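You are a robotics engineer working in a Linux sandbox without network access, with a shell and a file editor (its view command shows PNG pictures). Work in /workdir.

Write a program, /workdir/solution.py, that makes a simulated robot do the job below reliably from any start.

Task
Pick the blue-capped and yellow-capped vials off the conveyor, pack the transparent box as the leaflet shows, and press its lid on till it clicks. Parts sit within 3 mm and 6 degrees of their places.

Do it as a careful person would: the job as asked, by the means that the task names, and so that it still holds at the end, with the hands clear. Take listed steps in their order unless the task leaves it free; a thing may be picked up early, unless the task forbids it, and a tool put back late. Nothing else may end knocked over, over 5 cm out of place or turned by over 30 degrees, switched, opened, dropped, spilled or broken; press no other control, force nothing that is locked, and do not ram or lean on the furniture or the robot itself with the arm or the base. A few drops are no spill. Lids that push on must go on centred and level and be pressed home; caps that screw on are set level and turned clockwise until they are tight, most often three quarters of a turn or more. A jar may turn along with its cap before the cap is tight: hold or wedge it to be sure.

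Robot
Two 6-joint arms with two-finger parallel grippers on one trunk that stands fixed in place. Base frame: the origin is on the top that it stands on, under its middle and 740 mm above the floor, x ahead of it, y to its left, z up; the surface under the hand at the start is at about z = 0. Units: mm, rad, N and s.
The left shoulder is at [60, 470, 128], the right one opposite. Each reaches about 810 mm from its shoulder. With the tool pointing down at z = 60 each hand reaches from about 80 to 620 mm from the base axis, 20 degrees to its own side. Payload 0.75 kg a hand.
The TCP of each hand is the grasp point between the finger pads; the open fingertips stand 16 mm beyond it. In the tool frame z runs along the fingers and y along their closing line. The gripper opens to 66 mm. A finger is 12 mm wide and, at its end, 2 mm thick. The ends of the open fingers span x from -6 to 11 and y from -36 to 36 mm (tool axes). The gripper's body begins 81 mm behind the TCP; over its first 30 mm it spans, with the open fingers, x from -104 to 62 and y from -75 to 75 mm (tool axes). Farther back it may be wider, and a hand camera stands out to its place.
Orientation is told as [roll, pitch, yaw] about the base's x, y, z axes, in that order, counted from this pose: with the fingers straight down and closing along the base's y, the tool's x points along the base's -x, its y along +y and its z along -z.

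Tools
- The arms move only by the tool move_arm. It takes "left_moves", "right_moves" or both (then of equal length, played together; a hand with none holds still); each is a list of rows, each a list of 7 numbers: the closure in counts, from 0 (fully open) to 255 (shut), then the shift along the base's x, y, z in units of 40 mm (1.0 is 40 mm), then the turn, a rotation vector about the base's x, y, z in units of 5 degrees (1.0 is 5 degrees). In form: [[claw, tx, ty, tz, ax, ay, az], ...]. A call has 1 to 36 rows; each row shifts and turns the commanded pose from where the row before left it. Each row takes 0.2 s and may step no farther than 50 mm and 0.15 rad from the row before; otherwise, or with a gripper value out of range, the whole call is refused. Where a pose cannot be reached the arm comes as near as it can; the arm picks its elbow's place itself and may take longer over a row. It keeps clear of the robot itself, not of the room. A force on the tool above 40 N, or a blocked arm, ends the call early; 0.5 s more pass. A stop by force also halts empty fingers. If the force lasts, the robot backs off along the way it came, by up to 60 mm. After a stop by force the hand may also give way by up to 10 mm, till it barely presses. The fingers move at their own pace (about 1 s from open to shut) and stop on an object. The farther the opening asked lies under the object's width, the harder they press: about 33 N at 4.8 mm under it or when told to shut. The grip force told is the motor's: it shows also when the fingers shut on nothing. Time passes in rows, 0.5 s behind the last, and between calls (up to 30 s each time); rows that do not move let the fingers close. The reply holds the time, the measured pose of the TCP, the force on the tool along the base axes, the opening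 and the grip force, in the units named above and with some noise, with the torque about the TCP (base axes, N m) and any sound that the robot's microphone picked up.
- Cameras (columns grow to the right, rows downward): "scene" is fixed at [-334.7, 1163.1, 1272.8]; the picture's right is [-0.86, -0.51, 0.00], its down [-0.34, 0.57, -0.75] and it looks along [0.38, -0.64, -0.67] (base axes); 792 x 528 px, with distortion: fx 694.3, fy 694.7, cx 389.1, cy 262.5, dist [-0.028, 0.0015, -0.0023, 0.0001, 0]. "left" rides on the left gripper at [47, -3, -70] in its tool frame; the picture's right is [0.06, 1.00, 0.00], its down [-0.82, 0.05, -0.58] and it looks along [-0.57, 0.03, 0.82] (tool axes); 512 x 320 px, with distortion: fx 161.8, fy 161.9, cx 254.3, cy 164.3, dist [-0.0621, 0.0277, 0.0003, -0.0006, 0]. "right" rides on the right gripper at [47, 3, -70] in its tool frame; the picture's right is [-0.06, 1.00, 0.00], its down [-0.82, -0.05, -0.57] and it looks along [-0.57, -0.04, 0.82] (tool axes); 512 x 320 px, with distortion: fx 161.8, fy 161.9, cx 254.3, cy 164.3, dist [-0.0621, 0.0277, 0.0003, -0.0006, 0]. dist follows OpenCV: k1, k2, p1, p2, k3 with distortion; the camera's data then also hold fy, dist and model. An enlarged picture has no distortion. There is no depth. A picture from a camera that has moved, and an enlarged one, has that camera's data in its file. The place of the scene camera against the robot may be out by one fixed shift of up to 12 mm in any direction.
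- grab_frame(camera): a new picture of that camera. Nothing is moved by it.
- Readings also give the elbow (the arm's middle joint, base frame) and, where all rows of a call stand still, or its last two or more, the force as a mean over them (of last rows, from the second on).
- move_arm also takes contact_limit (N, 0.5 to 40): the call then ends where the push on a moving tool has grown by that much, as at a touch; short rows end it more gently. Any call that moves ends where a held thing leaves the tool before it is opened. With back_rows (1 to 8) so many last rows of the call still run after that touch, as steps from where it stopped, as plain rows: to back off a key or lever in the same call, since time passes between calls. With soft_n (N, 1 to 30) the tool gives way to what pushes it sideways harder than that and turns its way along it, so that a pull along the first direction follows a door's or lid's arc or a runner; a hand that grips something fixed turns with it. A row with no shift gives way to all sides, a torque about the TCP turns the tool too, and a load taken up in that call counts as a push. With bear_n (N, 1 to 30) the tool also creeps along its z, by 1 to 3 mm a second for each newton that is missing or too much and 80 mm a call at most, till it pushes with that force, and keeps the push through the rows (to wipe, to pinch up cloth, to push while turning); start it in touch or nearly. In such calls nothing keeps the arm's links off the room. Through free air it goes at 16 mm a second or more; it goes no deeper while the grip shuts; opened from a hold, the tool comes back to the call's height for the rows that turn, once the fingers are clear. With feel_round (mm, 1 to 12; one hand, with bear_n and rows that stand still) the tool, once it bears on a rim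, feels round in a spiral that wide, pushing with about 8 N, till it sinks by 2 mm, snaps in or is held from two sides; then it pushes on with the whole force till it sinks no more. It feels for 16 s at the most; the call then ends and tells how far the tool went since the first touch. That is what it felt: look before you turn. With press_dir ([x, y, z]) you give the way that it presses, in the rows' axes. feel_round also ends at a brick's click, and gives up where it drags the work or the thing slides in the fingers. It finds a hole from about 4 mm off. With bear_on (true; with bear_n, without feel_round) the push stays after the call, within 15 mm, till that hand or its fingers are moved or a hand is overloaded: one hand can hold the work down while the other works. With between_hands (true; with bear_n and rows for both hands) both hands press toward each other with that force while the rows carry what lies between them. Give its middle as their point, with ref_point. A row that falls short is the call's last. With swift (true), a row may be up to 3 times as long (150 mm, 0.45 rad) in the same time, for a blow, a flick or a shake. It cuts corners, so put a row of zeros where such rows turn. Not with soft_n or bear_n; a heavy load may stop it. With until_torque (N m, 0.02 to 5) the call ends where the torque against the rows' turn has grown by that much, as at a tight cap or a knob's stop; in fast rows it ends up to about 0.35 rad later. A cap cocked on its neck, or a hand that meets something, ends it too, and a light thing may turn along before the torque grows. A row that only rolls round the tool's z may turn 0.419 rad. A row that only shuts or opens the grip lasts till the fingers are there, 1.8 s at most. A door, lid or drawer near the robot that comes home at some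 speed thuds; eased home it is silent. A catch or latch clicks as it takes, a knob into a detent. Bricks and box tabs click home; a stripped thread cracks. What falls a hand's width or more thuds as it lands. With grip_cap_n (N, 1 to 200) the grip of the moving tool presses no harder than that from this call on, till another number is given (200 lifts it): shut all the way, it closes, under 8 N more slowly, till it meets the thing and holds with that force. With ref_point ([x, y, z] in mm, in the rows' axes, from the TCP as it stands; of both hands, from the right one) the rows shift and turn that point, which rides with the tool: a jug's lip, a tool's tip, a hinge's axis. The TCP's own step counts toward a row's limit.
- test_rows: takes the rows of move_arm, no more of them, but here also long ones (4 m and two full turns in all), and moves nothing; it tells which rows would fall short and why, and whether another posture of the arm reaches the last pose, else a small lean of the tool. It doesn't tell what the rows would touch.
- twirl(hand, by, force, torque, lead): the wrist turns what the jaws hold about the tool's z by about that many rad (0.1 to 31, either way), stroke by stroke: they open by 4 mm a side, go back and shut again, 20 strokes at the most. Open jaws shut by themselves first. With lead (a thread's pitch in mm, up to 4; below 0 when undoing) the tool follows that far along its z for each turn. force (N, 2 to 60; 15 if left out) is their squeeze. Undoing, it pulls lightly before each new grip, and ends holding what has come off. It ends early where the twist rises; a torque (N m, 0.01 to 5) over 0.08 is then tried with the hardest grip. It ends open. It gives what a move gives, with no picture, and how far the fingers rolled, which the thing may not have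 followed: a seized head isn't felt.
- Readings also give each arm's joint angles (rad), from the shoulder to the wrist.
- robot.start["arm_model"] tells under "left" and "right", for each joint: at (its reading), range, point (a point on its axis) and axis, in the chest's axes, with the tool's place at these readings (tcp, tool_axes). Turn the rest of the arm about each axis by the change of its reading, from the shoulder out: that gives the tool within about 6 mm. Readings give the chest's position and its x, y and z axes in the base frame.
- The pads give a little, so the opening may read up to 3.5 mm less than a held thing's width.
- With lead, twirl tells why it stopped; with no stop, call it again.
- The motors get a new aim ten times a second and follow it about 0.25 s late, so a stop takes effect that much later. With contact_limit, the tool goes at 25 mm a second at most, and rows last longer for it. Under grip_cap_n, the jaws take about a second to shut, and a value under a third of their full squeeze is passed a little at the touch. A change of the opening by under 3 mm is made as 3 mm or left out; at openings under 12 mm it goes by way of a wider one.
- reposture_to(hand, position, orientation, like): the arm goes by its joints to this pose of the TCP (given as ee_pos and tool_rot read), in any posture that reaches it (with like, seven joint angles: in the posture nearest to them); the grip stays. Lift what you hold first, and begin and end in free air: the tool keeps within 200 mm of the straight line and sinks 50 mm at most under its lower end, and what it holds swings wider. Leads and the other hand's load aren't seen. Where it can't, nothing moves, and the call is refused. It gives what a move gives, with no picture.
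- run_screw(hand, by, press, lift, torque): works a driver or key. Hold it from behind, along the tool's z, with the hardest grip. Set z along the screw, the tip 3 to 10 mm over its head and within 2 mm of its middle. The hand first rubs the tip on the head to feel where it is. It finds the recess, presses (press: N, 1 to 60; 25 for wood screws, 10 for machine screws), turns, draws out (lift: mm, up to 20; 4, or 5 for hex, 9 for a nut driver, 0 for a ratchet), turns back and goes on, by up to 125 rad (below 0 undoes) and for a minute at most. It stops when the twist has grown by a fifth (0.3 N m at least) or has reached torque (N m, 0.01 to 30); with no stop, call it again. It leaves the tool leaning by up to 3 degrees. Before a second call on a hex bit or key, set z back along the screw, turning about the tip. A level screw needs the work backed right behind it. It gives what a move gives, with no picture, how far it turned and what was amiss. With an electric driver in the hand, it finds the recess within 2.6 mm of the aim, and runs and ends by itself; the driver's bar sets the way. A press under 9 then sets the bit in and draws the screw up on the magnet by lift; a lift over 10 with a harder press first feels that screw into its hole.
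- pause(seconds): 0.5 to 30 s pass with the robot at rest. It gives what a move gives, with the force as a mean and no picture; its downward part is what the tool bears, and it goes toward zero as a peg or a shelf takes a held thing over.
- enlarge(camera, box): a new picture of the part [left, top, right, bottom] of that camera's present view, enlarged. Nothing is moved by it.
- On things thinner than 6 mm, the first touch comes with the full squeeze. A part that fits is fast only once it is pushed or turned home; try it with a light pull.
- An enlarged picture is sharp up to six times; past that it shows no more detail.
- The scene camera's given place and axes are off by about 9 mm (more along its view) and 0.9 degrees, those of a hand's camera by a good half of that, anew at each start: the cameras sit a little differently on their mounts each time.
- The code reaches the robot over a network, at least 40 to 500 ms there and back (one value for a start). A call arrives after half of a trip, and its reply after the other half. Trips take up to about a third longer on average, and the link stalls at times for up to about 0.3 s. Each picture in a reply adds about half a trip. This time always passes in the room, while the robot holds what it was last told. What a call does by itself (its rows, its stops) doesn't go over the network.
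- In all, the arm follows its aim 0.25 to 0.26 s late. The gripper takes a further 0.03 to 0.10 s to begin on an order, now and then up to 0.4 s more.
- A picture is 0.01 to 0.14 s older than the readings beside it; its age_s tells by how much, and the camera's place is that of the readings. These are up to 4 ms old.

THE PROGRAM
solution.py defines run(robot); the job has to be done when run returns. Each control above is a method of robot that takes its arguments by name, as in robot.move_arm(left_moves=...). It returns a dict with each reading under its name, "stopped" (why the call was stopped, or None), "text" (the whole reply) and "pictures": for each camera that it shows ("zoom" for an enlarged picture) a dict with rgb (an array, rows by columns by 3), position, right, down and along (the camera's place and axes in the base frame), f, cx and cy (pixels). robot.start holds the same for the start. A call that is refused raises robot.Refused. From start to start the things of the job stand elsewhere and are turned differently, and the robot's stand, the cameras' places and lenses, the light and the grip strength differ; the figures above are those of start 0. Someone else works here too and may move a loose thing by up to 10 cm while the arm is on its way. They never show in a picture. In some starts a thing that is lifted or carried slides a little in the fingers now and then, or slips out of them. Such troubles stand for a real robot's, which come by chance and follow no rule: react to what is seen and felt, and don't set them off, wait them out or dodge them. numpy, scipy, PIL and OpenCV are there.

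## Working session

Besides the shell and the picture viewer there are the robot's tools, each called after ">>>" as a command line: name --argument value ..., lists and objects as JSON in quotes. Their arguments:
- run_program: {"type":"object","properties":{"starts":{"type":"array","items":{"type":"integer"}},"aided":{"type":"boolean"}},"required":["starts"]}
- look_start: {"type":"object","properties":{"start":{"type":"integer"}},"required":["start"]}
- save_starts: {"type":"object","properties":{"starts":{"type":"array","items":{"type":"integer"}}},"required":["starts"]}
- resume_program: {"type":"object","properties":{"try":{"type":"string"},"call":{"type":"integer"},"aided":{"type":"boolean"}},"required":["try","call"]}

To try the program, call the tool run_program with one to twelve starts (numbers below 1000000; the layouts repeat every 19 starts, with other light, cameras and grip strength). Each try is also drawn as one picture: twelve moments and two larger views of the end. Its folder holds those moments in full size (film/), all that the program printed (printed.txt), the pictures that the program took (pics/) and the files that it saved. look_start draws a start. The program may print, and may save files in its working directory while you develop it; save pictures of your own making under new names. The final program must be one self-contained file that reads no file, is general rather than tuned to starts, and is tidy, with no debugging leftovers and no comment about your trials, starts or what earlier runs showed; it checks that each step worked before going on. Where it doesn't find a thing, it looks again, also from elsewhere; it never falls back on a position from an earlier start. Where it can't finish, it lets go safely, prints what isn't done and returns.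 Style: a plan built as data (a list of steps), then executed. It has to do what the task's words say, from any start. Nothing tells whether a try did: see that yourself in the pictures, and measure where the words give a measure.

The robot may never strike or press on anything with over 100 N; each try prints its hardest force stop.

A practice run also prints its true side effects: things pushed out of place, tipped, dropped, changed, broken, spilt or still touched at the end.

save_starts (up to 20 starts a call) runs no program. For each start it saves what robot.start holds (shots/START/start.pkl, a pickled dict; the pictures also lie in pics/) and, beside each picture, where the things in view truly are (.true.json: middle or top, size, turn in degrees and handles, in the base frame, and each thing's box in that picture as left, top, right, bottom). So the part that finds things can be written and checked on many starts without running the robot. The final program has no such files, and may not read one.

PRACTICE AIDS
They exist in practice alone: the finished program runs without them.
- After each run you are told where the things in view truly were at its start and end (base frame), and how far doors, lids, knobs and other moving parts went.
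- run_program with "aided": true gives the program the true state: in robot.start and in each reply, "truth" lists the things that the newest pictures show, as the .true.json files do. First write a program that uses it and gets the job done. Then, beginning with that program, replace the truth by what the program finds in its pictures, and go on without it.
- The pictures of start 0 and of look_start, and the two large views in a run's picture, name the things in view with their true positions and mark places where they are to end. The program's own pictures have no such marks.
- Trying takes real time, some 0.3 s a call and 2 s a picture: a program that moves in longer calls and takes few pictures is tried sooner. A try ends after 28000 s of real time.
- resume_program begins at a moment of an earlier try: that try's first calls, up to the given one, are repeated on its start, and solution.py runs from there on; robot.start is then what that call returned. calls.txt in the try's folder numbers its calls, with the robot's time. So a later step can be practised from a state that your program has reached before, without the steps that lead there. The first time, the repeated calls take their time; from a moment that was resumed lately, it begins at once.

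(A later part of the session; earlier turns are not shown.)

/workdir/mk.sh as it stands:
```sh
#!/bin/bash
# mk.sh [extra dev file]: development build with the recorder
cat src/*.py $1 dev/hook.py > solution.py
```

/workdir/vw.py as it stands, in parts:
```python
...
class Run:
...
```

>>> run_program --starts '[700,701,702,703,704,705,706,707,708,709,710,711]'

```text
start 700: the program ran to its end; ended at 827 s after 479 calls; force stops 0; side effects: none; picture: runs/050_start700/film.png
truly, at the start (base frame, mm): vial insert middle [292.0, 389.0, 19.0], turned 84.0 degrees; blue-capped sample vial middle [438.0, 463.0, 74.0], turned -98.0 degrees; blue-capped sample vial middle [426.0, 376.0, 74.0], turned -102.0 degrees; yellow-capped solvent vial middle [426.0, 315.0, 74.0], turned -135.0 degrees; blue-capped sample vial middle [424.0, 269.0, 74.0], turned -137.0 degrees; blue-capped sample vial middle [435.0, 195.0, 74.0], turned -50.0 degrees; yellow-capped solvent vial middle [429.0, 133.0, 74.0], turned -91.0 degrees; blue-capped sample vial middle [426.0, 74.0, 74.0], turned -84.0 degrees; blue-capped sample vial middle [434.0, -46.0, 74.0], turned -117.0 degrees; yellow-capped solvent vial middle [434.0, -107.0, 74.0], turned -138.0 degrees; blue-capped sample vial middle [430.0, -347.0, 74.0], turned 45.0 degrees; blue-capped sample vial middle [440.0, -235.0, 74.0], turned -176.0 degrees; yellow-capped solvent vial middle [428.0, -287.0, 74.0], turned -125.0 degrees; desiccant canister middle [271.0, -94.0, 16.0], turned -74.0 degrees; transparent lid middle [171.0, -246.0, 16.0], turned 149.0 degrees; red-capped sample vial middle [434.0, 16.0, 74.0], turned -134.0 degrees
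truly, at the end (base frame, mm): vial insert middle [274.0, 76.0, 23.0], turned 90.0 degrees; blue-capped sample vial middle [233.0, 122.0, 31.0], turned -114.0 degrees; blue-capped sample vial middle [315.0, 122.0, 31.0], turned -117.0 degrees; yellow-capped solvent vial middle [274.0, 122.0, 31.0], turned -165.0 degrees; blue-capped sample vial middle [314.0, 162.0, 31.0], turned -92.0 degrees; blue-capped sample vial middle [314.0, 32.0, 31.0], turned -50.0 degrees; yellow-capped solvent vial middle [275.0, 163.0, 31.0], turned -136.0 degrees; blue-capped sample vial middle [234.0, 162.0, 31.0], turned -129.0 degrees; blue-capped sample vial middle [315.0, -10.0, 31.0], turned -179.0 degrees; yellow-capped solvent vial middle [274.0, 31.0, 31.0], turned -109.0 degrees; blue-capped sample vial middle [232.0, -10.0, 31.0], turned 31.0 degrees; blue-capped sample vial middle [232.0, 31.0, 31.0], turned 154.0 degrees; yellow-capped solvent vial middle [274.0, -10.0, 31.0], turned -65.0 degrees; desiccant canister middle [275.0, 77.0, 38.0], turned -58.0 degrees; transparent lid middle [274.0, 76.0, 72.0], turned 90.0 degrees

start 701: the program ran to its end; ended at 758 s after 483 calls; force stops 0; side effects: none; picture: runs/050_start701/film.png
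truly, at the start (base frame, mm): vial insert middle [243.0, 459.0, 19.0], turned -124.0 degrees; blue-capped sample vial middle [438.0, 492.0, 74.0], turned -82.0 degrees; blue-capped sample vial middle [420.0, 418.0, 74.0], turned 28.0 degrees; yellow-capped solvent vial middle [426.0, 365.0, 74.0], turned -135.0 degrees; blue-capped sample vial middle [432.0, 302.0, 74.0], turned -117.0 degrees; blue-capped sample vial middle [438.0, 257.0, 74.0], turned 77.0 degrees; yellow-capped solvent vial middle [429.0, 183.0, 74.0], turned -91.0 degrees; blue-capped sample vial middle [432.0, 113.0, 74.0], turned -92.0 degrees; blue-capped sample vial middle [421.0, 1.0, 74.0], turned 124.0 degrees; yellow-capped solvent vial middle [434.0, -57.0, 74.0], turned -138.0 degrees; blue-capped sample vial middle [436.0, -129.0, 74.0], turned -91.0 degrees; blue-capped sample vial middle [427.0, -175.0, 74.0], turned -108.0 degrees; yellow-capped solvent vial middle [420.0, -242.0, 74.0], turned 54.0 degrees; desiccant canister middle [62.0, 138.0, 16.0], turned -164.0 degrees; transparent lid middle [156.0, -262.0, 16.0], turned -69.0 degrees; red-capped sample vial middle [434.0, 66.0, 74.0], turned -134.0 degrees
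truly, at the end (base frame, mm): vial insert middle [273.0, 125.0, 23.0], turned -90.0 degrees; blue-capped sample vial middle [231.0, 211.0, 31.0], turned -172.0 degrees; blue-capped sample vial middle [314.0, 212.0, 31.0], turned -48.0 degrees; yellow-capped solvent vial middle [273.0, 171.0, 31.0], turned 179.0 degrees; blue-capped sample vial middle [314.0, 79.0, 31.0], turned -117.0 degrees; blue-capped sample vial middle [314.0, 171.0, 31.0], turned 104.0 degrees; yellow-capped solvent vial middle [273.0, 211.0, 31.0], turned -137.0 degrees; blue-capped sample vial middle [231.0, 170.0, 31.0], turned -47.0 degrees; blue-capped sample vial middle [231.0, 79.0, 31.0], turned -177.0 degrees; yellow-capped solvent vial middle [273.0, 79.0, 31.0], turned -111.0 degrees; blue-capped sample vial middle [314.0, 38.0, 31.0], turned -61.0 degrees; blue-capped sample vial middle [231.0, 38.0, 31.0], turned -48.0 degrees; yellow-capped solvent vial middle [272.0, 38.0, 31.0], turned 114.0 degrees; desiccant canister middle [274.0, 125.0, 38.0], turned -136.0 degrees; transparent lid middle [274.0, 126.0, 72.0], turned -90.0 degrees; large transparent box middle [274.0, 126.0, 31.0], turned -90.0 degrees

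start 702: the program ran to its end; ended at 737 s after 440 calls; force stops 0; side effects: none; picture: runs/050_start702/film.png
truly, at the start (base frame, mm): vial insert middle [127.0, 235.0, 19.0], turned -65.0 degrees; blue-capped sample vial middle [435.0, 325.0, 74.0], turned -102.0 degrees; blue-capped sample vial middle [436.0, 265.0, 74.0], turned -87.0 degrees; yellow-capped solvent vial middle [421.0, 383.0, 74.0], turned -111.0 degrees; blue-capped sample vial middle [432.0, 152.0, 74.0], turned -117.0 degrees; blue-capped sample vial middle [421.0, 82.0, 74.0], turned 57.0 degrees; yellow-capped solvent vial middle [429.0, 33.0, 74.0], turned -91.0 degrees; blue-capped sample vial middle [426.0, -26.0, 74.0], turned -84.0 degrees; blue-capped sample vial middle [434.0, -146.0, 74.0], turned -117.0 degrees; yellow-capped solvent vial middle [434.0, -207.0, 74.0], turned -138.0 degrees; blue-capped sample vial middle [428.0, -278.0, 74.0], turned -89.0 degrees; blue-capped sample vial middle [427.0, -325.0, 74.0], turned -108.0 degrees; yellow-capped solvent vial middle [428.0, -387.0, 74.0], turned -125.0 degrees; desiccant canister middle [297.0, -186.0, 16.0], turned 4.0 degrees; transparent lid middle [267.0, -340.0, 16.0], turned 151.0 degrees; red-capped sample vial middle [434.0, -84.0, 74.0], turned -134.0 degrees
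truly, at the end (base frame, mm): vial insert middle [274.0, -25.0, 23.0], turned -90.0 degrees; blue-capped sample vial middle [316.0, 61.0, 31.0], turned -178.0 degrees; blue-capped sample vial middle [233.0, 21.0, 31.0], turned -57.0 degrees; yellow-capped solvent vial middle [274.0, 20.0, 31.0], turned -157.0 degrees; blue-capped sample vial middle [233.0, 62.0, 31.0], turned -162.0 degrees; blue-capped sample vial middle [314.0, 21.0, 31.0], turned 71.0 degrees; yellow-capped solvent vial middle [275.0, 60.0, 31.0], turned -77.0 degrees; blue-capped sample vial middle [315.0, -71.0, 31.0], turned -115.0 degrees; blue-capped sample vial middle [233.0, -112.0, 31.0], turned -74.0 degrees; yellow-capped solvent vial middle [273.0, -112.0, 31.0], turned -79.0 degrees; blue-capped sample vial middle [232.0, -71.0, 31.0], turned -105.0 degrees; blue-capped sample vial middle [315.0, -112.0, 31.0], turned -48.0 degrees; yellow-capped solvent vial middle [274.0, -71.0, 31.0], turned -81.0 degrees; desiccant canister middle [274.0, -25.0, 38.0], turned 18.0 degrees; transparent lid middle [276.0, -24.0, 72.0], turned -90.0 degrees; red-capped sample vial middle [434.0, -84.0, 74.0], turned -134.0 degrees

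start 703: the program ran to its end; ended at 775 s after 474 calls; force stops 0; side effects: none; picture: runs/050_start703/film.png
truly, at the start (base frame, mm): vial insert middle [243.0, 385.0, 19.0], turned 99.0 degrees; blue-capped sample vial middle [439.0, 426.0, 74.0], turned -99.0 degrees; blue-capped sample vial middle [428.0, 365.0, 74.0], turned -101.0 degrees; yellow-capped solvent vial middle [426.0, 315.0, 74.0], turned -135.0 degrees; blue-capped sample vial middle [432.0, 252.0, 74.0], turned -117.0 degrees; blue-capped sample vial middle [435.0, 195.0, 74.0], turned -50.0 degrees; yellow-capped solvent vial middle [429.0, 133.0, 74.0], turned -91.0 degrees; blue-capped sample vial middle [426.0, 74.0, 74.0], turned -84.0 degrees; blue-capped sample vial middle [434.0, -46.0, 74.0], turned -117.0 degrees; yellow-capped solvent vial middle [434.0, -107.0, 74.0], turned -138.0 degrees; blue-capped sample vial middle [437.0, -333.0, 74.0], turned 63.0 degrees; blue-capped sample vial middle [427.0, -225.0, 74.0], turned -108.0 degrees; yellow-capped solvent vial middle [428.0, -287.0, 74.0], turned -125.0 degrees; desiccant canister middle [125.0, -103.0, 16.0], turned 106.0 degrees; transparent lid middle [229.0, -258.0, 16.0], turned -143.0 degrees; red-capped sample vial middle [434.0, 16.0, 74.0], turned -134.0 degrees
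truly, at the end (base frame, mm): vial insert middle [274.0, 76.0, 23.0], turned 90.0 degrees; blue-capped sample vial middle [315.0, 32.0, 31.0], turned -130.0 degrees; blue-capped sample vial middle [315.0, 163.0, 31.0], turned -176.0 degrees; yellow-capped solvent vial middle [274.0, 122.0, 31.0], turned -165.0 degrees; blue-capped sample vial middle [315.0, 122.0, 31.0], turned -117.0 degrees; blue-capped sample vial middle [233.0, 122.0, 31.0], turned -20.0 degrees; yellow-capped solvent vial middle [273.0, 163.0, 31.0], turned -136.0 degrees; blue-capped sample vial middle [233.0, 163.0, 31.0], turned -130.0 degrees; blue-capped sample vial middle [315.0, -9.0, 31.0], turned -177.0 degrees; yellow-capped solvent vial middle [274.0, 30.0, 31.0], turned -109.0 degrees; blue-capped sample vial middle [232.0, -10.0, 31.0], turned 138.0 degrees; blue-capped sample vial middle [232.0, 31.0, 31.0], turned -138.0 degrees; yellow-capped solvent vial middle [274.0, -9.0, 31.0], turned -66.0 degrees; desiccant canister middle [275.0, 76.0, 38.0], turned 136.0 degrees; transparent lid middle [274.0, 76.0, 72.0], turned -90.0 degrees

start 704: the program ran to its end; ended at 785 s after 468 calls; force stops 0; side effects: none; picture: runs/050_start704/film.png
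truly, at the start (base frame, mm): vial insert middle [260.0, 364.0, 19.0], turned 36.0 degrees; blue-capped sample vial middle [421.0, 370.0, 74.0], turned 170.0 degrees; blue-capped sample vial middle [422.0, 443.0, 74.0], turned -91.0 degrees; yellow-capped solvent vial middle [426.0, 265.0, 74.0], turned -135.0 degrees; blue-capped sample vial middle [432.0, 202.0, 74.0], turned -117.0 degrees; blue-capped sample vial middle [435.0, 145.0, 74.0], turned -50.0 degrees; yellow-capped solvent vial middle [429.0, 83.0, 74.0], turned -91.0 degrees; blue-capped sample vial middle [430.0, 25.0, 74.0], turned -97.0 degrees; blue-capped sample vial middle [434.0, -96.0, 74.0], turned -117.0 degrees; yellow-capped solvent vial middle [434.0, -157.0, 74.0], turned -138.0 degrees; blue-capped sample vial middle [429.0, -225.0, 74.0], turned -98.0 degrees; blue-capped sample vial middle [427.0, -275.0, 74.0], turned -108.0 degrees; yellow-capped solvent vial middle [428.0, -337.0, 74.0], turned -125.0 degrees; desiccant canister middle [504.0, 17.0, 16.0], turned -151.0 degrees; transparent lid middle [279.0, -317.0, 16.0], turned -162.0 degrees; red-capped sample vial middle [434.0, -34.0, 74.0], turned -134.0 degrees
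truly, at the end (base frame, mm): vial insert middle [274.0, 26.0, 23.0], turned -90.0 degrees; blue-capped sample vial middle [232.0, 72.0, 31.0], turned 171.0 degrees; blue-capped sample vial middle [315.0, 112.0, 31.0], turned 178.0 degrees; yellow-capped solvent vial middle [273.0, 72.0, 31.0], turned -165.0 degrees; blue-capped sample vial middle [315.0, 72.0, 31.0], turned -102.0 degrees; blue-capped sample vial middle [232.0, 112.0, 31.0], turned -97.0 degrees; yellow-capped solvent vial middle [273.0, 113.0, 31.0], turned -137.0 degrees; blue-capped sample vial middle [315.0, -19.0, 31.0], turned -127.0 degrees; blue-capped sample vial middle [314.0, -60.0, 31.0], turned -87.0 degrees; yellow-capped solvent vial middle [273.0, -60.0, 31.0], turned -94.0 degrees; blue-capped sample vial middle [233.0, -18.0, 31.0], turned -113.0 degrees; blue-capped sample vial middle [233.0, -61.0, 31.0], turned -48.0 degrees; yellow-capped solvent vial middle [273.0, -19.0, 31.0], turned -81.0 degrees; desiccant canister middle [274.0, 25.0, 38.0], turned -135.0 degrees; transparent lid middle [274.0, 26.0, 72.0], turned -90.0 degrees

start 705: the program ran to its end; ended at 853 s after 486 calls; force stops 0; side effects: none; picture: runs/050_start705/film.png
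truly, at the start (base frame, mm): vial insert middle [168.0, 186.0, 19.0], turned 114.0 degrees; blue-capped sample vial middle [421.0, 290.0, 74.0], turned 39.0 degrees; blue-capped sample vial middle [426.0, 176.0, 74.0], turned -102.0 degrees; yellow-capped solvent vial middle [425.0, 115.0, 74.0], turned -135.0 degrees; blue-capped sample vial middle [435.0, 65.0, 74.0], turned -12.0 degrees; blue-capped sample vial middle [435.0, -5.0, 74.0], turned -50.0 degrees; yellow-capped solvent vial middle [432.0, -84.0, 74.0], turned 125.0 degrees; blue-capped sample vial middle [435.0, -135.0, 74.0], turned -86.0 degrees; blue-capped sample vial middle [434.0, -246.0, 74.0], turned -117.0 degrees; yellow-capped solvent vial middle [434.0, -307.0, 74.0], turned -138.0 degrees; blue-capped sample vial middle [430.0, -375.0, 74.0], turned -101.0 degrees; blue-capped sample vial middle [420.0, -474.0, 74.0], turned 30.0 degrees; yellow-capped solvent vial middle [424.0, -517.0, 74.0], turned 10.0 degrees; desiccant canister middle [485.0, -415.0, 16.0], turned -62.0 degrees; transparent lid middle [254.0, -430.0, 16.0], turned -28.0 degrees; red-capped sample vial middle [434.0, -184.0, 74.0], turned -134.0 degrees
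truly, at the end (base frame, mm): vial insert middle [273.0, -126.0, 23.0], turned 90.0 degrees; blue-capped sample vial middle [314.0, -40.0, 31.0], turned -6.0 degrees; blue-capped sample vial middle [233.0, -40.0, 31.0], turned -146.0 degrees; yellow-capped solvent vial middle [274.0, -41.0, 31.0], turned -180.0 degrees; blue-capped sample vial middle [232.0, -81.0, 31.0], turned -72.0 degrees; blue-capped sample vial middle [314.0, -82.0, 31.0], turned -70.0 degrees; yellow-capped solvent vial middle [272.0, -81.0, 31.0], turned 140.0 degrees; blue-capped sample vial middle [231.0, -213.0, 31.0], turned -42.0 degrees; blue-capped sample vial middle [231.0, -172.0, 31.0], turned -133.0 degrees; yellow-capped solvent vial middle [272.0, -213.0, 31.0], turned -79.0 degrees; blue-capped sample vial middle [313.0, -213.0, 31.0], turned -40.0 degrees; blue-capped sample vial middle [313.0, -172.0, 31.0], turned 60.0 degrees; yellow-capped solvent vial middle [272.0, -172.0, 31.0], turned 55.0 degrees; desiccant canister middle [272.0, -127.0, 38.0], turned -2.0 degrees; transparent lid middle [274.0, -125.0, 72.0], turned 90.0 degrees; red-capped sample vial middle [434.0, -184.0, 74.0], turned -134.0 degrees
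The insert is left where its play in the box has let it go.

start 706: the program ran to its end; ended at 802 s after 470 calls; force stops 0; side effects: none; picture: runs/050_start706/film.png
truly, at the start (base frame, mm): vial insert middle [214.0, 239.0, 19.0], turned 165.0 degrees; blue-capped sample vial middle [430.0, 346.0, 74.0], turned -91.0 degrees; blue-capped sample vial middle [426.0, 276.0, 74.0], turned -102.0 degrees; yellow-capped solvent vial middle [425.0, 215.0, 74.0], turned -135.0 degrees; blue-capped sample vial middle [432.0, 152.0, 74.0], turned -117.0 degrees; blue-capped sample vial middle [435.0, 95.0, 74.0], turned -50.0 degrees; yellow-capped solvent vial middle [429.0, 33.0, 74.0], turned -91.0 degrees; blue-capped sample vial middle [435.0, -17.0, 74.0], turned -88.0 degrees; blue-capped sample vial middle [434.0, -146.0, 74.0], turned -117.0 degrees; yellow-capped solvent vial middle [434.0, -227.0, 74.0], turned 66.0 degrees; blue-capped sample vial middle [438.0, -371.0, 74.0], turned -166.0 degrees; blue-capped sample vial middle [427.0, -325.0, 74.0], turned -108.0 degrees; yellow-capped solvent vial middle [421.0, -443.0, 74.0], turned -67.0 degrees; desiccant canister middle [543.0, -113.0, 16.0], turned -82.0 degrees; transparent lid middle [260.0, -489.0, 16.0], turned 63.0 degrees; large transparent box middle [275.0, -25.0, 31.0], turned -90.0 degrees
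truly, at the end (base frame, mm): vial insert middle [273.0, -24.0, 23.0], turned 90.0 degrees; blue-capped sample vial middle [232.0, 62.0, 31.0], turned -168.0 degrees; blue-capped sample vial middle [232.0, 21.0, 31.0], turned -73.0 degrees; yellow-capped solvent vial middle [272.0, 22.0, 31.0], turned -166.0 degrees; blue-capped sample vial middle [314.0, 63.0, 31.0], turned -148.0 degrees; blue-capped sample vial middle [313.0, 21.0, 31.0], turned -36.0 degrees; yellow-capped solvent vial middle [272.0, 62.0, 31.0], turned -136.0 degrees; blue-capped sample vial middle [313.0, -69.0, 31.0], turned -104.0 degrees; blue-capped sample vial middle [232.0, -111.0, 31.0], turned -164.0 degrees; yellow-capped solvent vial middle [272.0, -70.0, 31.0], turned 95.0 degrees; blue-capped sample vial middle [231.0, -70.0, 31.0], turned -167.0 degrees; blue-capped sample vial middle [314.0, -111.0, 31.0], turned -49.0 degrees; yellow-capped solvent vial middle [273.0, -111.0, 31.0], turned 21.0 degrees; desiccant canister middle [274.0, -25.0, 38.0], turned -24.0 degrees; transparent lid middle [274.0, -24.0, 72.0], turned 90.0 degrees; red-capped sample vial middle [434.0, -84.0, 74.0], turned -134.0 degrees
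put the desiccant into the middle of the insert: the desiccant is no longer where it was

start 707: the program ran to its end; ended at 685 s after 447 calls; force stops 0; side effects: none; picture: runs/050_start707/film.png
truly, at the start (base frame, mm): vial insert middle [198.0, 255.0, 19.0], turned 95.0 degrees; blue-capped sample vial middle [439.0, 355.0, 74.0], turned -102.0 degrees; blue-capped sample vial middle [426.0, 276.0, 74.0], turned -102.0 degrees; yellow-capped solvent vial middle [439.0, 202.0, 74.0], turned 127.0 degrees; blue-capped sample vial middle [432.0, 152.0, 74.0], turned -117.0 degrees; blue-capped sample vial middle [435.0, 95.0, 74.0], turned -50.0 degrees; yellow-capped solvent vial middle [429.0, 33.0, 74.0], turned -91.0 degrees; blue-capped sample vial middle [426.0, -26.0, 74.0], turned -84.0 degrees; blue-capped sample vial middle [421.0, -129.0, 74.0], turned 150.0 degrees; yellow-capped solvent vial middle [434.0, -207.0, 74.0], turned -138.0 degrees; blue-capped sample vial middle [423.0, -268.0, 74.0], turned -91.0 degrees; blue-capped sample vial middle [427.0, -325.0, 74.0], turned -108.0 degrees; yellow-capped solvent vial middle [428.0, -387.0, 74.0], turned -125.0 degrees; desiccant canister middle [149.0, 15.0, 16.0], turned -5.0 degrees; transparent lid middle [257.0, -308.0, 16.0], turned 10.0 degrees; red-capped sample vial middle [434.0, -84.0, 74.0], turned -134.0 degrees
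truly, at the end (base frame, mm): vial insert middle [275.0, -25.0, 23.0], turned 90.0 degrees; blue-capped sample vial middle [234.0, 62.0, 31.0], turned -85.0 degrees; blue-capped sample vial middle [234.0, 21.0, 31.0], turned -86.0 degrees; yellow-capped solvent vial middle [274.0, 20.0, 31.0], turned 99.0 degrees; blue-capped sample vial middle [315.0, 19.0, 31.0], turned -86.0 degrees; blue-capped sample vial middle [316.0, 62.0, 31.0], turned -80.0 degrees; yellow-capped solvent vial middle [275.0, 60.0, 31.0], turned -134.0 degrees; blue-capped sample vial middle [233.0, -112.0, 31.0], turned -129.0 degrees; blue-capped sample vial middle [233.0, -69.0, 31.0], turned 105.0 degrees; yellow-capped solvent vial middle [274.0, -71.0, 31.0], turned -107.0 degrees; blue-capped sample vial middle [315.0, -112.0, 31.0], turned -121.0 degrees; blue-capped sample vial middle [315.0, -71.0, 31.0], turned -107.0 degrees; yellow-capped solvent vial middle [275.0, -111.0, 31.0], turned -50.0 degrees; desiccant canister middle [275.0, -25.0, 38.0], turned -20.0 degrees; transparent lid middle [275.0, -24.0, 72.0], turned 90.0 degrees

start 708: the program ran to its end; ended at 719 s after 453 calls; force stops 0; side effects: none; picture: runs/050_start708/film.png
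truly, at the start (base frame, mm): vial insert middle [161.0, 272.0, 19.0], turned -50.0 degrees; blue-capped sample vial middle [433.0, 333.0, 74.0], turned -88.0 degrees; blue-capped sample vial middle [426.0, 276.0, 74.0], turned -102.0 degrees; yellow-capped solvent vial middle [426.0, 379.0, 74.0], turned -57.0 degrees; blue-capped sample vial middle [432.0, 152.0, 74.0], turned -117.0 degrees; blue-capped sample vial middle [435.0, 95.0, 74.0], turned -50.0 degrees; yellow-capped solvent vial middle [429.0, 33.0, 74.0], turned -91.0 degrees; blue-capped sample vial middle [426.0, -26.0, 74.0], turned -84.0 degrees; blue-capped sample vial middle [434.0, -146.0, 74.0], turned -117.0 degrees; yellow-capped solvent vial middle [434.0, -207.0, 74.0], turned -138.0 degrees; blue-capped sample vial middle [425.0, -266.0, 74.0], turned -90.0 degrees; blue-capped sample vial middle [430.0, -342.0, 74.0], turned -79.0 degrees; yellow-capped solvent vial middle [428.0, -387.0, 74.0], turned -125.0 degrees; desiccant canister middle [115.0, -60.0, 16.0], turned 31.0 degrees; transparent lid middle [258.0, -425.0, 16.0], turned -97.0 degrees; red-capped sample vial middle [434.0, -84.0, 74.0], turned -134.0 degrees
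truly, at the end (base frame, mm): vial insert middle [274.0, -25.0, 23.0], turned -90.0 degrees; blue-capped sample vial middle [316.0, 60.0, 31.0], turned -165.0 degrees; blue-capped sample vial middle [232.0, 21.0, 31.0], turned -72.0 degrees; yellow-capped solvent vial middle [273.0, 21.0, 31.0], turned -102.0 degrees; blue-capped sample vial middle [232.0, 62.0, 31.0], turned -162.0 degrees; blue-capped sample vial middle [314.0, 20.0, 31.0], turned -35.0 degrees; yellow-capped solvent vial middle [273.0, 60.0, 31.0], turned -136.0 degrees; blue-capped sample vial middle [314.0, -70.0, 31.0], turned -54.0 degrees; blue-capped sample vial middle [231.0, -112.0, 31.0], turned -162.0 degrees; yellow-capped solvent vial middle [274.0, -111.0, 31.0], turned -93.0 degrees; blue-capped sample vial middle [233.0, -71.0, 31.0], turned -107.0 degrees; blue-capped sample vial middle [313.0, -112.0, 31.0], turned -19.0 degrees; yellow-capped solvent vial middle [273.0, -69.0, 31.0], turned -65.0 degrees; desiccant canister middle [274.0, -25.0, 38.0], turned 15.0 degrees; transparent lid middle [274.0, -25.0, 72.0], turned -90.0 degrees

start 709: the program ran to its end; ended at 894 s after 450 calls; force stops 0; side effects: none; picture: runs/050_start709/film.png
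truly, at the start (base frame, mm): vial insert middle [68.0, 266.0, 19.0], turned -31.0 degrees; blue-capped sample vial middle [339.0, 408.0, 74.0], turned 121.0 degrees; blue-capped sample vial middle [331.0, 160.0, 74.0], turned -161.0 degrees; yellow-capped solvent vial middle [325.0, 215.0, 74.0], turned -135.0 degrees; blue-capped sample vial middle [320.0, 346.0, 74.0], turned -20.0 degrees; blue-capped sample vial middle [335.0, 95.0, 74.0], turned -50.0 degrees; yellow-capped solvent vial middle [329.0, 33.0, 74.0], turned -91.0 degrees; blue-capped sample vial middle [326.0, -26.0, 74.0], turned -84.0 degrees; blue-capped sample vial middle [339.0, -154.0, 74.0], turned 33.0 degrees; yellow-capped solvent vial middle [334.0, -207.0, 74.0], turned -138.0 degrees; blue-capped sample vial middle [325.0, -266.0, 74.0], turned -90.0 degrees; blue-capped sample vial middle [327.0, -325.0, 74.0], turned -108.0 degrees; yellow-capped solvent vial middle [328.0, -387.0, 74.0], turned -125.0 degrees; desiccant canister middle [432.0, -135.0, 16.0], turned 109.0 degrees; transparent lid middle [104.0, -279.0, 16.0], turned -3.0 degrees; red-capped sample vial middle [334.0, -84.0, 74.0], turned -134.0 degrees
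truly, at the end (base frame, mm): vial insert middle [174.0, -24.0, 23.0], turned -91.0 degrees; blue-capped sample vial middle [216.0, 63.0, 31.0], turned 52.0 degrees; blue-capped sample vial middle [135.0, 22.0, 31.0], turned 89.0 degrees; yellow-capped solvent vial middle [176.0, 61.0, 31.0], turned 179.0 degrees; blue-capped sample vial middle [133.0, 63.0, 31.0], turned -78.0 degrees; blue-capped sample vial middle [216.0, 21.0, 31.0], turned -6.0 degrees; yellow-capped solvent vial middle [175.0, 20.0, 31.0], turned -106.0 degrees; blue-capped sample vial middle [132.0, -110.0, 31.0], turned -40.0 degrees; blue-capped sample vial middle [215.0, -70.0, 31.0], turned 2.0 degrees; yellow-capped solvent vial middle [174.0, -110.0, 31.0], turned -94.0 degrees; blue-capped sample vial middle [132.0, -70.0, 31.0], turned -120.0 degrees; blue-capped sample vial middle [215.0, -111.0, 31.0], turned -63.0 degrees; yellow-capped solvent vial middle [174.0, -69.0, 31.0], turned -66.0 degrees; desiccant canister middle [175.0, -23.0, 38.0], turned -177.0 degrees; transparent lid middle [174.0, -25.0, 72.0], turned 90.0 degrees; red-capped sample vial middle [334.0, -84.0, 74.0], turned -134.0 degrees

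start 710: the program ran to its end; ended at 937 s after 492 calls; force stops 0; side effects: none; picture: runs/050_start710/film.png
truly, at the start (base frame, mm): vial insert middle [161.0, 274.0, 19.0], turned -144.0 degrees; blue-capped sample vial middle [335.0, 366.0, 74.0], turned 0.0 degrees; blue-capped sample vial middle [339.0, 291.0, 74.0], turned 116.0 degrees; yellow-capped solvent vial middle [325.0, 216.0, 74.0], turned -135.0 degrees; blue-capped sample vial middle [332.0, 152.0, 74.0], turned -117.0 degrees; blue-capped sample vial middle [335.0, 95.0, 74.0], turned -50.0 degrees; yellow-capped solvent vial middle [329.0, 33.0, 74.0], turned -91.0 degrees; blue-capped sample vial middle [328.0, -31.0, 74.0], turned -94.0 degrees; blue-capped sample vial middle [334.0, -146.0, 74.0], turned -117.0 degrees; yellow-capped solvent vial middle [334.0, -207.0, 74.0], turned -138.0 degrees; blue-capped sample vial middle [325.0, -266.0, 74.0], turned -90.0 degrees; blue-capped sample vial middle [327.0, -325.0, 74.0], turned -108.0 degrees; yellow-capped solvent vial middle [328.0, -387.0, 74.0], turned -125.0 degrees; desiccant canister middle [414.0, -354.0, 16.0], turned 123.0 degrees; transparent lid middle [205.0, -272.0, 16.0], turned 9.0 degrees; red-capped sample vial middle [334.0, -84.0, 74.0], turned -134.0 degrees
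truly, at the end (base frame, mm): vial insert middle [175.0, -24.0, 23.0], turned -90.0 degrees; blue-capped sample vial middle [216.0, 22.0, 31.0], turned -15.0 degrees; blue-capped sample vial middle [215.0, 63.0, 31.0], turned 56.0 degrees; yellow-capped solvent vial middle [175.0, 62.0, 31.0], turned 180.0 degrees; blue-capped sample vial middle [133.0, 21.0, 31.0], turned -73.0 degrees; blue-capped sample vial middle [133.0, 62.0, 31.0], turned -81.0 degrees; yellow-capped solvent vial middle [175.0, 21.0, 31.0], turned -106.0 degrees; blue-capped sample vial middle [133.0, -110.0, 31.0], turned -140.0 degrees; blue-capped sample vial middle [215.0, -70.0, 31.0], turned -133.0 degrees; yellow-capped solvent vial middle [174.0, -110.0, 31.0], turned -93.0 degrees; blue-capped sample vial middle [134.0, -70.0, 31.0], turned -123.0 degrees; blue-capped sample vial middle [216.0, -111.0, 31.0], turned -48.0 degrees; yellow-capped solvent vial middle [174.0, -69.0, 31.0], turned -66.0 degrees; desiccant canister middle [175.0, -25.0, 38.0], turned -177.0 degrees; transparent lid middle [175.0, -25.0, 72.0], turned 90.0 degrees; red-capped sample vial middle [334.0, -84.0, 74.0], turned -134.0 degrees

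start 711: the program ran to its end; ended at 804 s after 451 calls; force stops 0; side effects: none; picture: runs/050_start711/film.png
truly, at the start (base frame, mm): vial insert middle [159.0, 291.0, 19.0], turned 29.0 degrees; blue-capped sample vial middle [385.0, 456.0, 74.0], turned 102.0 degrees; blue-capped sample vial middle [371.0, 352.0, 74.0], turned -156.0 degrees; yellow-capped solvent vial middle [390.0, 266.0, 74.0], turned 79.0 degrees; blue-capped sample vial middle [380.0, 407.0, 74.0], turned -15.0 degrees; blue-capped sample vial middle [385.0, 145.0, 74.0], turned -50.0 degrees; yellow-capped solvent vial middle [379.0, 83.0, 74.0], turned -91.0 degrees; blue-capped sample vial middle [376.0, 24.0, 74.0], turned -84.0 degrees; blue-capped sample vial middle [384.0, -96.0, 74.0], turned -117.0 degrees; yellow-capped solvent vial middle [389.0, -141.0, 74.0], turned 9.0 degrees; blue-capped sample vial middle [375.0, -203.0, 74.0], turned -88.0 degrees; blue-capped sample vial middle [377.0, -275.0, 74.0], turned -108.0 degrees; yellow-capped solvent vial middle [382.0, -395.0, 74.0], turned -83.0 degrees; desiccant canister middle [115.0, -69.0, 16.0], turned -60.0 degrees; transparent lid middle [106.0, -274.0, 16.0], turned -25.0 degrees; red-capped sample vial middle [384.0, -34.0, 74.0], turned -134.0 degrees
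truly, at the end (base frame, mm): vial insert middle [224.0, 27.0, 23.0], turned 89.0 degrees; blue-capped sample vial middle [183.0, 73.0, 31.0], turned 101.0 degrees; blue-capped sample vial middle [182.0, -17.0, 31.0], turned -142.0 degrees; yellow-capped solvent vial middle [225.0, 72.0, 31.0], turned 48.0 degrees; blue-capped sample vial middle [265.0, 71.0, 31.0], turned -1.0 degrees; blue-capped sample vial middle [183.0, 113.0, 31.0], turned -96.0 degrees; yellow-capped solvent vial middle [225.0, 113.0, 31.0], turned -136.0 degrees; blue-capped sample vial middle [266.0, 113.0, 31.0], turned -71.0 degrees; blue-capped sample vial middle [265.0, -59.0, 31.0], turned -73.0 degrees; yellow-capped solvent vial middle [224.0, -60.0, 31.0], turned 54.0 degrees; blue-capped sample vial middle [183.0, -58.0, 31.0], turned -44.0 degrees; blue-capped sample vial middle [264.0, -19.0, 31.0], turned -109.0 degrees; yellow-capped solvent vial middle [224.0, -18.0, 31.0], turned -24.0 degrees; desiccant canister middle [225.0, 26.0, 38.0], turned -61.0 degrees; transparent lid middle [225.0, 26.0, 72.0], turned -90.0 degrees
```

```bash
cd /workdir; ls runs/050_start705; tail -75 runs/050_start705/calls.txt | cut -c1-200; ls runs/050_start705/pics | tail -30
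```

```text
calls.txt
film
film.png
pics
printed.txt
solution.py
412 716.6 s grab_frame
413 720.7 s move_arm
414 724.9 s move_arm
415 725.1 s grab_frame
416 729.7 s move_arm
417 733.1 s move_arm
418 733.3 s grab_frame
419 736.0 s move_arm
420 736.2 s grab_frame
421 740.1 s move_arm
422 740.4 s grab_frame
423 744.1 s move_arm
424 746.0 s move_arm
425 746.2 s enlarge
426 748.8 s move_arm
427 750.3 s move_arm
428 751.6 s move_arm
429 753.6 s move_arm
430 755.5 s move_arm
431 755.8 s enlarge
432 760.6 s move_arm
433 763.4 s move_arm
434 763.6 s enlarge
435 765.7 s move_arm
436 765.9 s enlarge
437 767.6 s move_arm
438 769.0 s move_arm
439 770.3 s move_arm
440 772.2 s move_arm
441 772.5 s enlarge
442 774.3 s move_arm
443 774.5 s enlarge
444 776.2 s move_arm
445 777.8 s move_arm
446 778.0 s enlarge
447 781.2 s move_arm
448 781.5 s enlarge
449 783.5 s move_arm
450 783.7 s enlarge
451 785.6 s move_arm
452 785.9 s enlarge
453 787.8 s move_arm
454 788.0 s enlarge
455 790.0 s move_arm
456 790.2 s enlarge
457 792.2 s move_arm
458 792.4 s enlarge
459 795.0 s move_arm
460 795.2 s grab_frame
461 799.4 s move_arm
462 800.9 s move_arm
463 801.1 s grab_frame
464 806.1 s move_arm
465 809.1 s move_arm
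466 809.3 s grab_frame
467 811.8 s move_arm
468 813.5 s move_arm
469 814.9 s move_arm
470 820.0 s move_arm
471 824.1 s move_arm
472 824.4 s grab_frame
473 830.1 s move_arm
474 831.6 s move_arm
475 831.8 s grab_frame
476 833.9 s move_arm
477 834.1 s grab_frame
478 835.8 s move_arm
479 837.5 s move_arm
480 837.8 s grab_frame
481 838.1 s grab_frame
482 842.0 s move_arm
483 845.7 s move_arm
484 847.3 s move_arm
485 849.2 s move_arm
486 853.1 s move_arm
495_zoom.json
495_zoom.png
497_zoom.json
497_zoom.png
499_zoom.json
499_zoom.png
501_zoom.json
501_zoom.png
503_zoom.json
503_zoom.png
505_zoom.json
505_zoom.png
507_zoom.json
507_zoom.png
509_right.json
509_right.png
513_right.json
513_right.png
516_right.json
516_right.png
522_right.json
522_right.png
525_right.json
525_right.png
527_right.json
527_right.png
530_right.json
530_right.png
531_right.json
531_right.png
```

View /workdir/runs/050_start705/film.png

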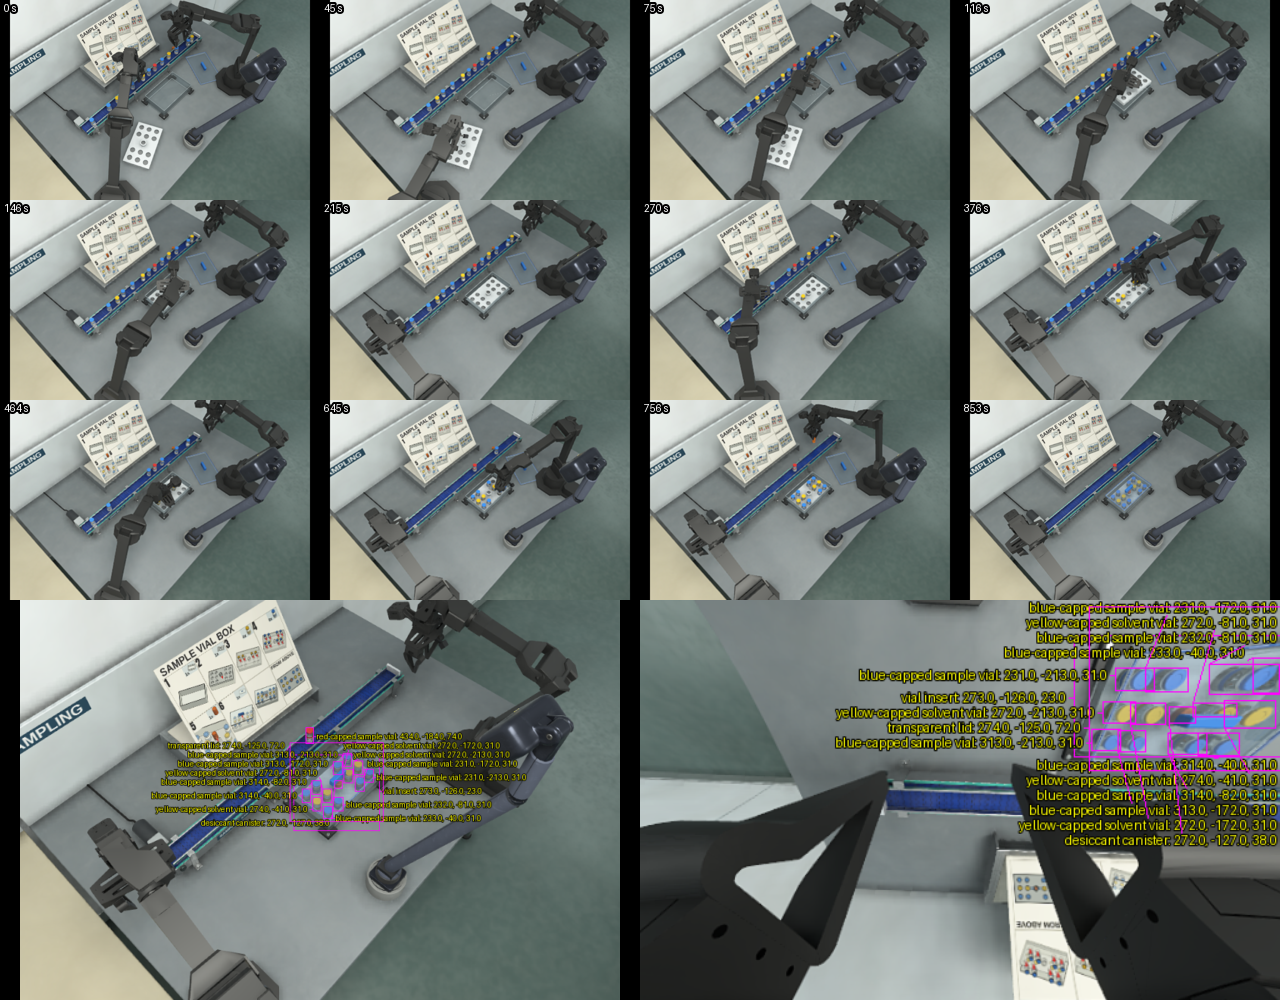

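```bash
cd /workdir && python3 -c "
import cv2,numpy as np
ims=[cv2.imread(f'runs/050_start705/pics/{n}_zoom.png') for n in (497,499)]
print([i.shape for i in ims])
cv2.imwrite('tmp/v.png',np.hstack(ims))
"; ./mk.sh
```

```text
[(320, 512, 3), (320, 512, 3)]
```

View /workdir/tmp/v.png

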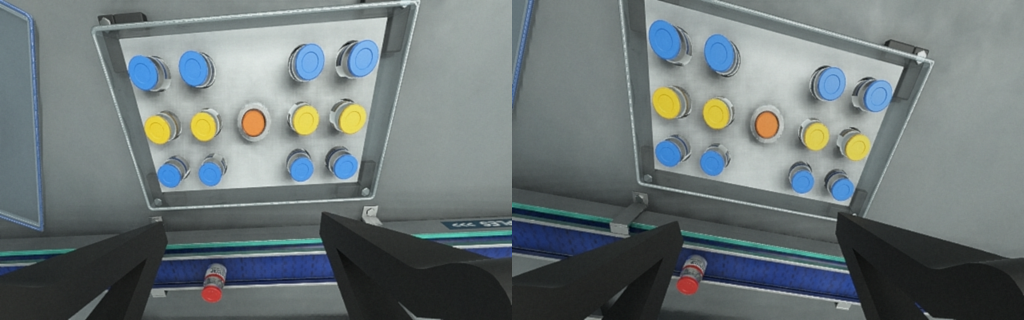

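>>> run_program --starts '[705]'

```text
start 705: the program ran to its end; ended at 778 s after 451 calls; force stops 0; side effects: none; picture: runs/051_start705/film.png
truly, at the start (base frame, mm): vial insert middle [168.0, 186.0, 19.0], turned 114.0 degrees; blue-capped sample vial middle [421.0, 290.0, 74.0], turned 39.0 degrees; blue-capped sample vial middle [426.0, 176.0, 74.0], turned -102.0 degrees; yellow-capped solvent vial middle [425.0, 115.0, 74.0], turned -135.0 degrees; blue-capped sample vial middle [435.0, 65.0, 74.0], turned -12.0 degrees; blue-capped sample vial middle [435.0, -5.0, 74.0], turned -50.0 degrees; yellow-capped solvent vial middle [432.0, -84.0, 74.0], turned 125.0 degrees; blue-capped sample vial middle [435.0, -135.0, 74.0], turned -86.0 degrees; blue-capped sample vial middle [434.0, -246.0, 74.0], turned -117.0 degrees; yellow-capped solvent vial middle [434.0, -307.0, 74.0], turned -138.0 degrees; blue-capped sample vial middle [430.0, -375.0, 74.0], turned -101.0 degrees; blue-capped sample vial middle [420.0, -474.0, 74.0], turned 30.0 degrees; yellow-capped solvent vial middle [424.0, -517.0, 74.0], turned 10.0 degrees; desiccant canister middle [485.0, -415.0, 16.0], turned -62.0 degrees; transparent lid middle [254.0, -430.0, 16.0], turned -28.0 degrees; red-capped sample vial middle [434.0, -184.0, 74.0], turned -134.0 degrees
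truly, at the end (base frame, mm): vial insert middle [274.0, -124.0, 23.0], turned 90.0 degrees; blue-capped sample vial middle [315.0, -38.0, 31.0], turned -6.0 degrees; blue-capped sample vial middle [233.0, -39.0, 31.0], turned -147.0 degrees; yellow-capped solvent vial middle [273.0, -37.0, 31.0], turned -180.0 degrees; blue-capped sample vial middle [232.0, -80.0, 31.0], turned -71.0 degrees; blue-capped sample vial middle [315.0, -80.0, 31.0], turned -65.0 degrees; yellow-capped solvent vial middle [274.0, -79.0, 31.0], turned 140.0 degrees; blue-capped sample vial middle [232.0, -211.0, 31.0], turned -126.0 degrees; blue-capped sample vial middle [233.0, -169.0, 31.0], turned -132.0 degrees; yellow-capped solvent vial middle [273.0, -211.0, 31.0], turned -94.0 degrees; blue-capped sample vial middle [315.0, -211.0, 31.0], turned -41.0 degrees; blue-capped sample vial middle [314.0, -170.0, 31.0], turned 60.0 degrees; yellow-capped solvent vial middle [274.0, -170.0, 31.0], turned 54.0 degrees; desiccant canister middle [275.0, -124.0, 38.0], turned -2.0 degrees; transparent lid middle [254.0, -430.0, 16.0], turned -28.0 degrees; large transparent box middle [274.0, -125.0, 31.0], turned -90.0 degrees
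olution.py", line 1667, in run
    if not attempt(job, step):
           ~~~~~~~^^^^^^^^^^^
  File "solution.py", line 1656, in attempt
    step.action(job, *step.arguments)
    ~~~~~~~~~~~^^^^^^^^^^^^^^^^^^^^^^
  File "solution.py", line 1783, in _centre
    _say('  DRIFT', c, _VIEWS[c]['side'], gap(P['box'], P['insert'])[:2], '%.2f' % (wrap(heading(P['insert']) - heading(P['box']), np.pi) / DEG), 'handle', gap(P['box'], P['desiccant'])[:2], [(round(f[4], 2), f[5]) for f in F.values()])
                                                                                                                                                                          ~^^^^^^^^^^^^^
KeyError: 'desiccant'

real 579 s, cpu 54 s, calls 451, pictures 143
```

```bash
cd /workdir && cp old/final_candidate_2.py solution.py; ls runs/051_start705; sed -n '/def _centre/,/^Job.centre_insert/p' dev/hook.py; tail -5 runs/051_start705/log.txt; cat vw.py | head -60
```

```text
calls.txt
ck.pkl
film
film.png
log.txt
pics
printed.txt
rec.pkl
solution.py
views.pkl
def _centre(job):
    _CK['centring'] = True; n = len(_FITS)
    try: _ocentre.action(job)
    finally:
        _CK['centring'] = False
        for c in sorted({f[0] for f in _FITS[n:] if f[1] == 'box'}):
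            F = {f[1]: f for f in _FITS[n:] if f[0] == c}; P = {k: _VIEWS[c]['pose'] @ f[3] for k, f in F.items()}
            _say('  DRIFT', c, _VIEWS[c]['side'], gap(P['box'], P['insert'])[:2], '%.2f' % (wrap(heading(P['insert']) - heading(P['box']), np.pi) / DEG), 'handle', gap(P['box'], P['desiccant'])[:2], [(round(f[4], 2), f[5]) for f in F.values()])
PLAN[PLAN.index(_ocentre)] = _ocentre._replace(action=_centre)
[444]     nudge miss [ 0.19  0.27  0.12  0.37 -0.08  0.  ] z 53.9 F [-3.5 -3.7  2. ]
[446]     grip 0 w 18.1 tool moved [-0.37 -0.4  -0.07]
[447]     grip 31.761193018579633 w 31.8 tool moved [ 0.16 -0.15 -0.07]
[448]   slid right [ 1.68  0.1  -0.  ]
[449]   measured [ 1.78  0.19 -0.01  0.01 -0.05  0.  ]
# vw.py run "[calls]" [columns] [scale]: recorded views with their fits, without a replay
from devlib import *
KINDS={k.name:k for k in (INSERT,BOX,LID,DESICCANT,*VIALS)}
class FA:
    def __init__(s,r): s.l=r['lens']; s.tool=r['tool']; s.width=r['width']; s.load=r['load'] and Thing(KINDS[r['load'][0]],r['load'][1].copy()); s.side=r['side']; s.angles=r['angles']
    def lens(s): return s.l
    def read_camera(s,t): pass
    def tool_at(s,a): return s.tool
class Run:
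    def __init__(s,run):
        d=glob.glob(f'/workdir/runs/{run.replace("_","_start") if "start" not in run else run}')[0]; s.name=d.split('/')[-1]
        s.start,s.log=pickle.load(open(d+'/rec.pkl','rb')); s.views,s.fits=pickle.load(open(d+'/views.pkl','rb'))
    def view(s,call):
        call=min(s.views,key=lambda c:abs(c-call)); r=s.views[call]
        v=View(list(unpack(s.log[call-1][2])['pictures'].values())[0],FA(r)); v.call=call; v.things=[Thing(KINDS[n],p) for n,p in r['things']]; return v
    def drawn(s,call,scale=1.2,fits=True):
        v=s.view(call); G={}
        for c,name,o,pose,share,count in s.fits:
            k=(name,tuple(np.round(pose[:3,3]/40)))
            if c==v.call and fits and (k not in G or count*share>=G[k][3]*G[k][4]): G[k]=(name,o,pose,share,count)
        F=sorted(G.values(),key=lambda f:-f[3]*f[4])[:8]
        im=draw(v,[(v.pose@f[2],getattr(KINDS[f[0]],f[1])) for f in F if f[3]>0.3],scale)
        cv2.putText(im,f'{s.name[-3:]}:{v.call} '+' '.join('%s %.2f/%d'%(f[0][:3],f[3],f[4]) for f in F[:4]),(3,14),0,0.45,(255,255,0),1); return im
if __name__=='__main__':
    R=Run(sys.argv[1]); sheet([R.drawn(c,float(sys.argv[4]) if len(sys.argv)>4 else 1.2) for c in eval(sys.argv[2])],int(sys.argv[3]) if len(sys.argv)>3 else 3)
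```

```bash
cd /workdir && cat > tmp/dr.py <<'EOF'
import sys,re; sys.path.insert(0,'/workdir')
from vw import *
R=Run(sys.argv[1])
for c in sorted({f[0] for f in R.fits if f[2]=='clear_rim'}):
    print(c,[(f[1],f[2],round(f[4],2),f[5]) for f in R.fits if f[0]==c])
EOF
python3 tmp/dr.py 051_705; awk '/STEP 17/{p=1} p' runs/051_start705/log.txt | head -40; for r in runs/048_* runs/049_*; do python3 tmp/dr.py $(basename $r); done
```

```text
426 [('box', 'clear_rim', np.float64(1.0), 130), ('insert', 'openings', np.float64(0.66), 174)]
428 [('box', 'clear_rim', np.float64(0.98), 118), ('insert', 'openings', np.float64(0.84), 208), ('desiccant', 'outline', np.float64(1.0), 57)]
439 [('box', 'clear_rim', np.float64(0.99), 131), ('insert', 'openings', np.float64(0.9), 212), ('desiccant', 'outline', np.float64(1.0), 53)]
451 [('box', 'clear_rim', np.float64(0.98), 115), ('insert', 'openings', np.float64(0.91), 197), ('desiccant', 'outline', np.float64(1.0), 53)]
[424] STEP 17 centre the insert in the box
[431]   measured [-3.3  -0.07 -0.16 -0.01 -0.07 -0.  ]
[432]   astride miss [ 0.56  0.13 -0.12] lean 10
[434]     grip 0 w 17.8 tool moved [-0.22  1.11  1.16]
[435]     grip 34.43483228082451 w 34.8 tool moved [-0.22  0.75  0.5 ]
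[436]   slid right [ 2.93  0.71 -0.  ]
[437]   measured [ 1.61  0.41 -0.02  0.   -0.05 -0.  ]
[442]   measured [ 1.53  0.75 -0.16  0.01 -0.01  0.  ]
[443]   astride miss [ 0.45  0.79 -0.25] lean 10
[444]     nudge miss [ 0.19  0.27  0.12  0.37 -0.08  0.  ] z 53.9 F [-3.5 -3.7  2. ]
[446]     grip 0 w 18.1 tool moved [-0.37 -0.4  -0.07]
[447]     grip 31.761193018579633 w 31.8 tool moved [ 0.16 -0.15 -0.07]
[448]   slid right [ 1.68  0.1  -0.  ]
[449]   measured [ 1.78  0.19 -0.01  0.01 -0.05  0.  ]
425 [('box', 'clear_rim', np.float64(1.0), 91), ('insert', 'openings', np.float64(0.8), 238), ('desiccant', 'outline', np.float64(1.0), 49)]
424 [('box', 'clear_rim', np.float64(1.0), 99), ('insert', 'openings', np.float64(0.86), 258), ('desiccant', 'outline', np.float64(1.0), 49)]
421 [('box', 'clear_rim', np.float64(0.99), 137), ('insert', 'openings', np.float64(0.9), 167), ('desiccant', 'outline', np.float64(0.96), 45)]
435 [('box', 'clear_rim', np.float64(1.0), 101), ('insert', 'openings', np.float64(0.94), 273), ('desiccant', 'outline', np.float64(1.0), 49)]
433 [('box', 'clear_rim', np.float64(0.99), 132), ('insert', 'openings', np.float64(0.8), 206), ('desiccant', 'outline', np.float64(1.0), 53)]
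445 [('box', 'clear_rim', np.float64(1.0), 96), ('insert', 'openings', np.float64(0.91), 160), ('desiccant', 'outline', np.float64(1.0), 49)]
439 [('box', 'clear_rim', np.float64(1.0), 98), ('insert', 'openings', np.float64(0.92), 231), ('desiccant', 'outline', np.float64(1.0), 49)]
434 [('box', 'clear_rim', np.float64(0.99), 132), ('insert', 'openings', np.float64(0.73), 114), ('desiccant', 'outline', np.float64(1.0), 53)]
448 [('box', 'clear_rim', np.float64(1.0), 122), ('insert', 'openings', np.float64(0.73), 121), ('desiccant', 'outline', np.float64(1.0), 53)]
433 [('box', 'clear_rim', np.float64(1.0), 90), ('insert', 'openings', np.float64(0.87), 258), ('desiccant', 'outline', np.float64(1.0), 49)]
437 [('box', 'clear_rim', np.float64(0.99), 143), ('insert', 'openings', np.float64(0.89), 224), ('desiccant', 'outline', np.float64(1.0), 53)]
416 [('box', 'clear_rim', np.float64(0.94), 135), ('insert', 'openings', np.float64(0.91), 248), ('desiccant', 'outline', np.float64(1.0), 47)]
417 [('box', 'clear_rim', np.float64(1.0), 96), ('insert', 'openings', np.float64(0.89), 171), ('desiccant', 'outline', np.float64(1.0), 49)]
432 [('box', 'clear_rim', np.float64(1.0), 85), ('insert', 'openings', np.float64(0.92), 214), ('desiccant', 'outline', np.float64(1.0), 49)]
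439 [('box', 'clear_rim', np.float64(0.97), 140), ('insert', 'openings', np.float64(0.84), 225), ('desiccant', 'outline', np.float64(0.96), 45)]
```

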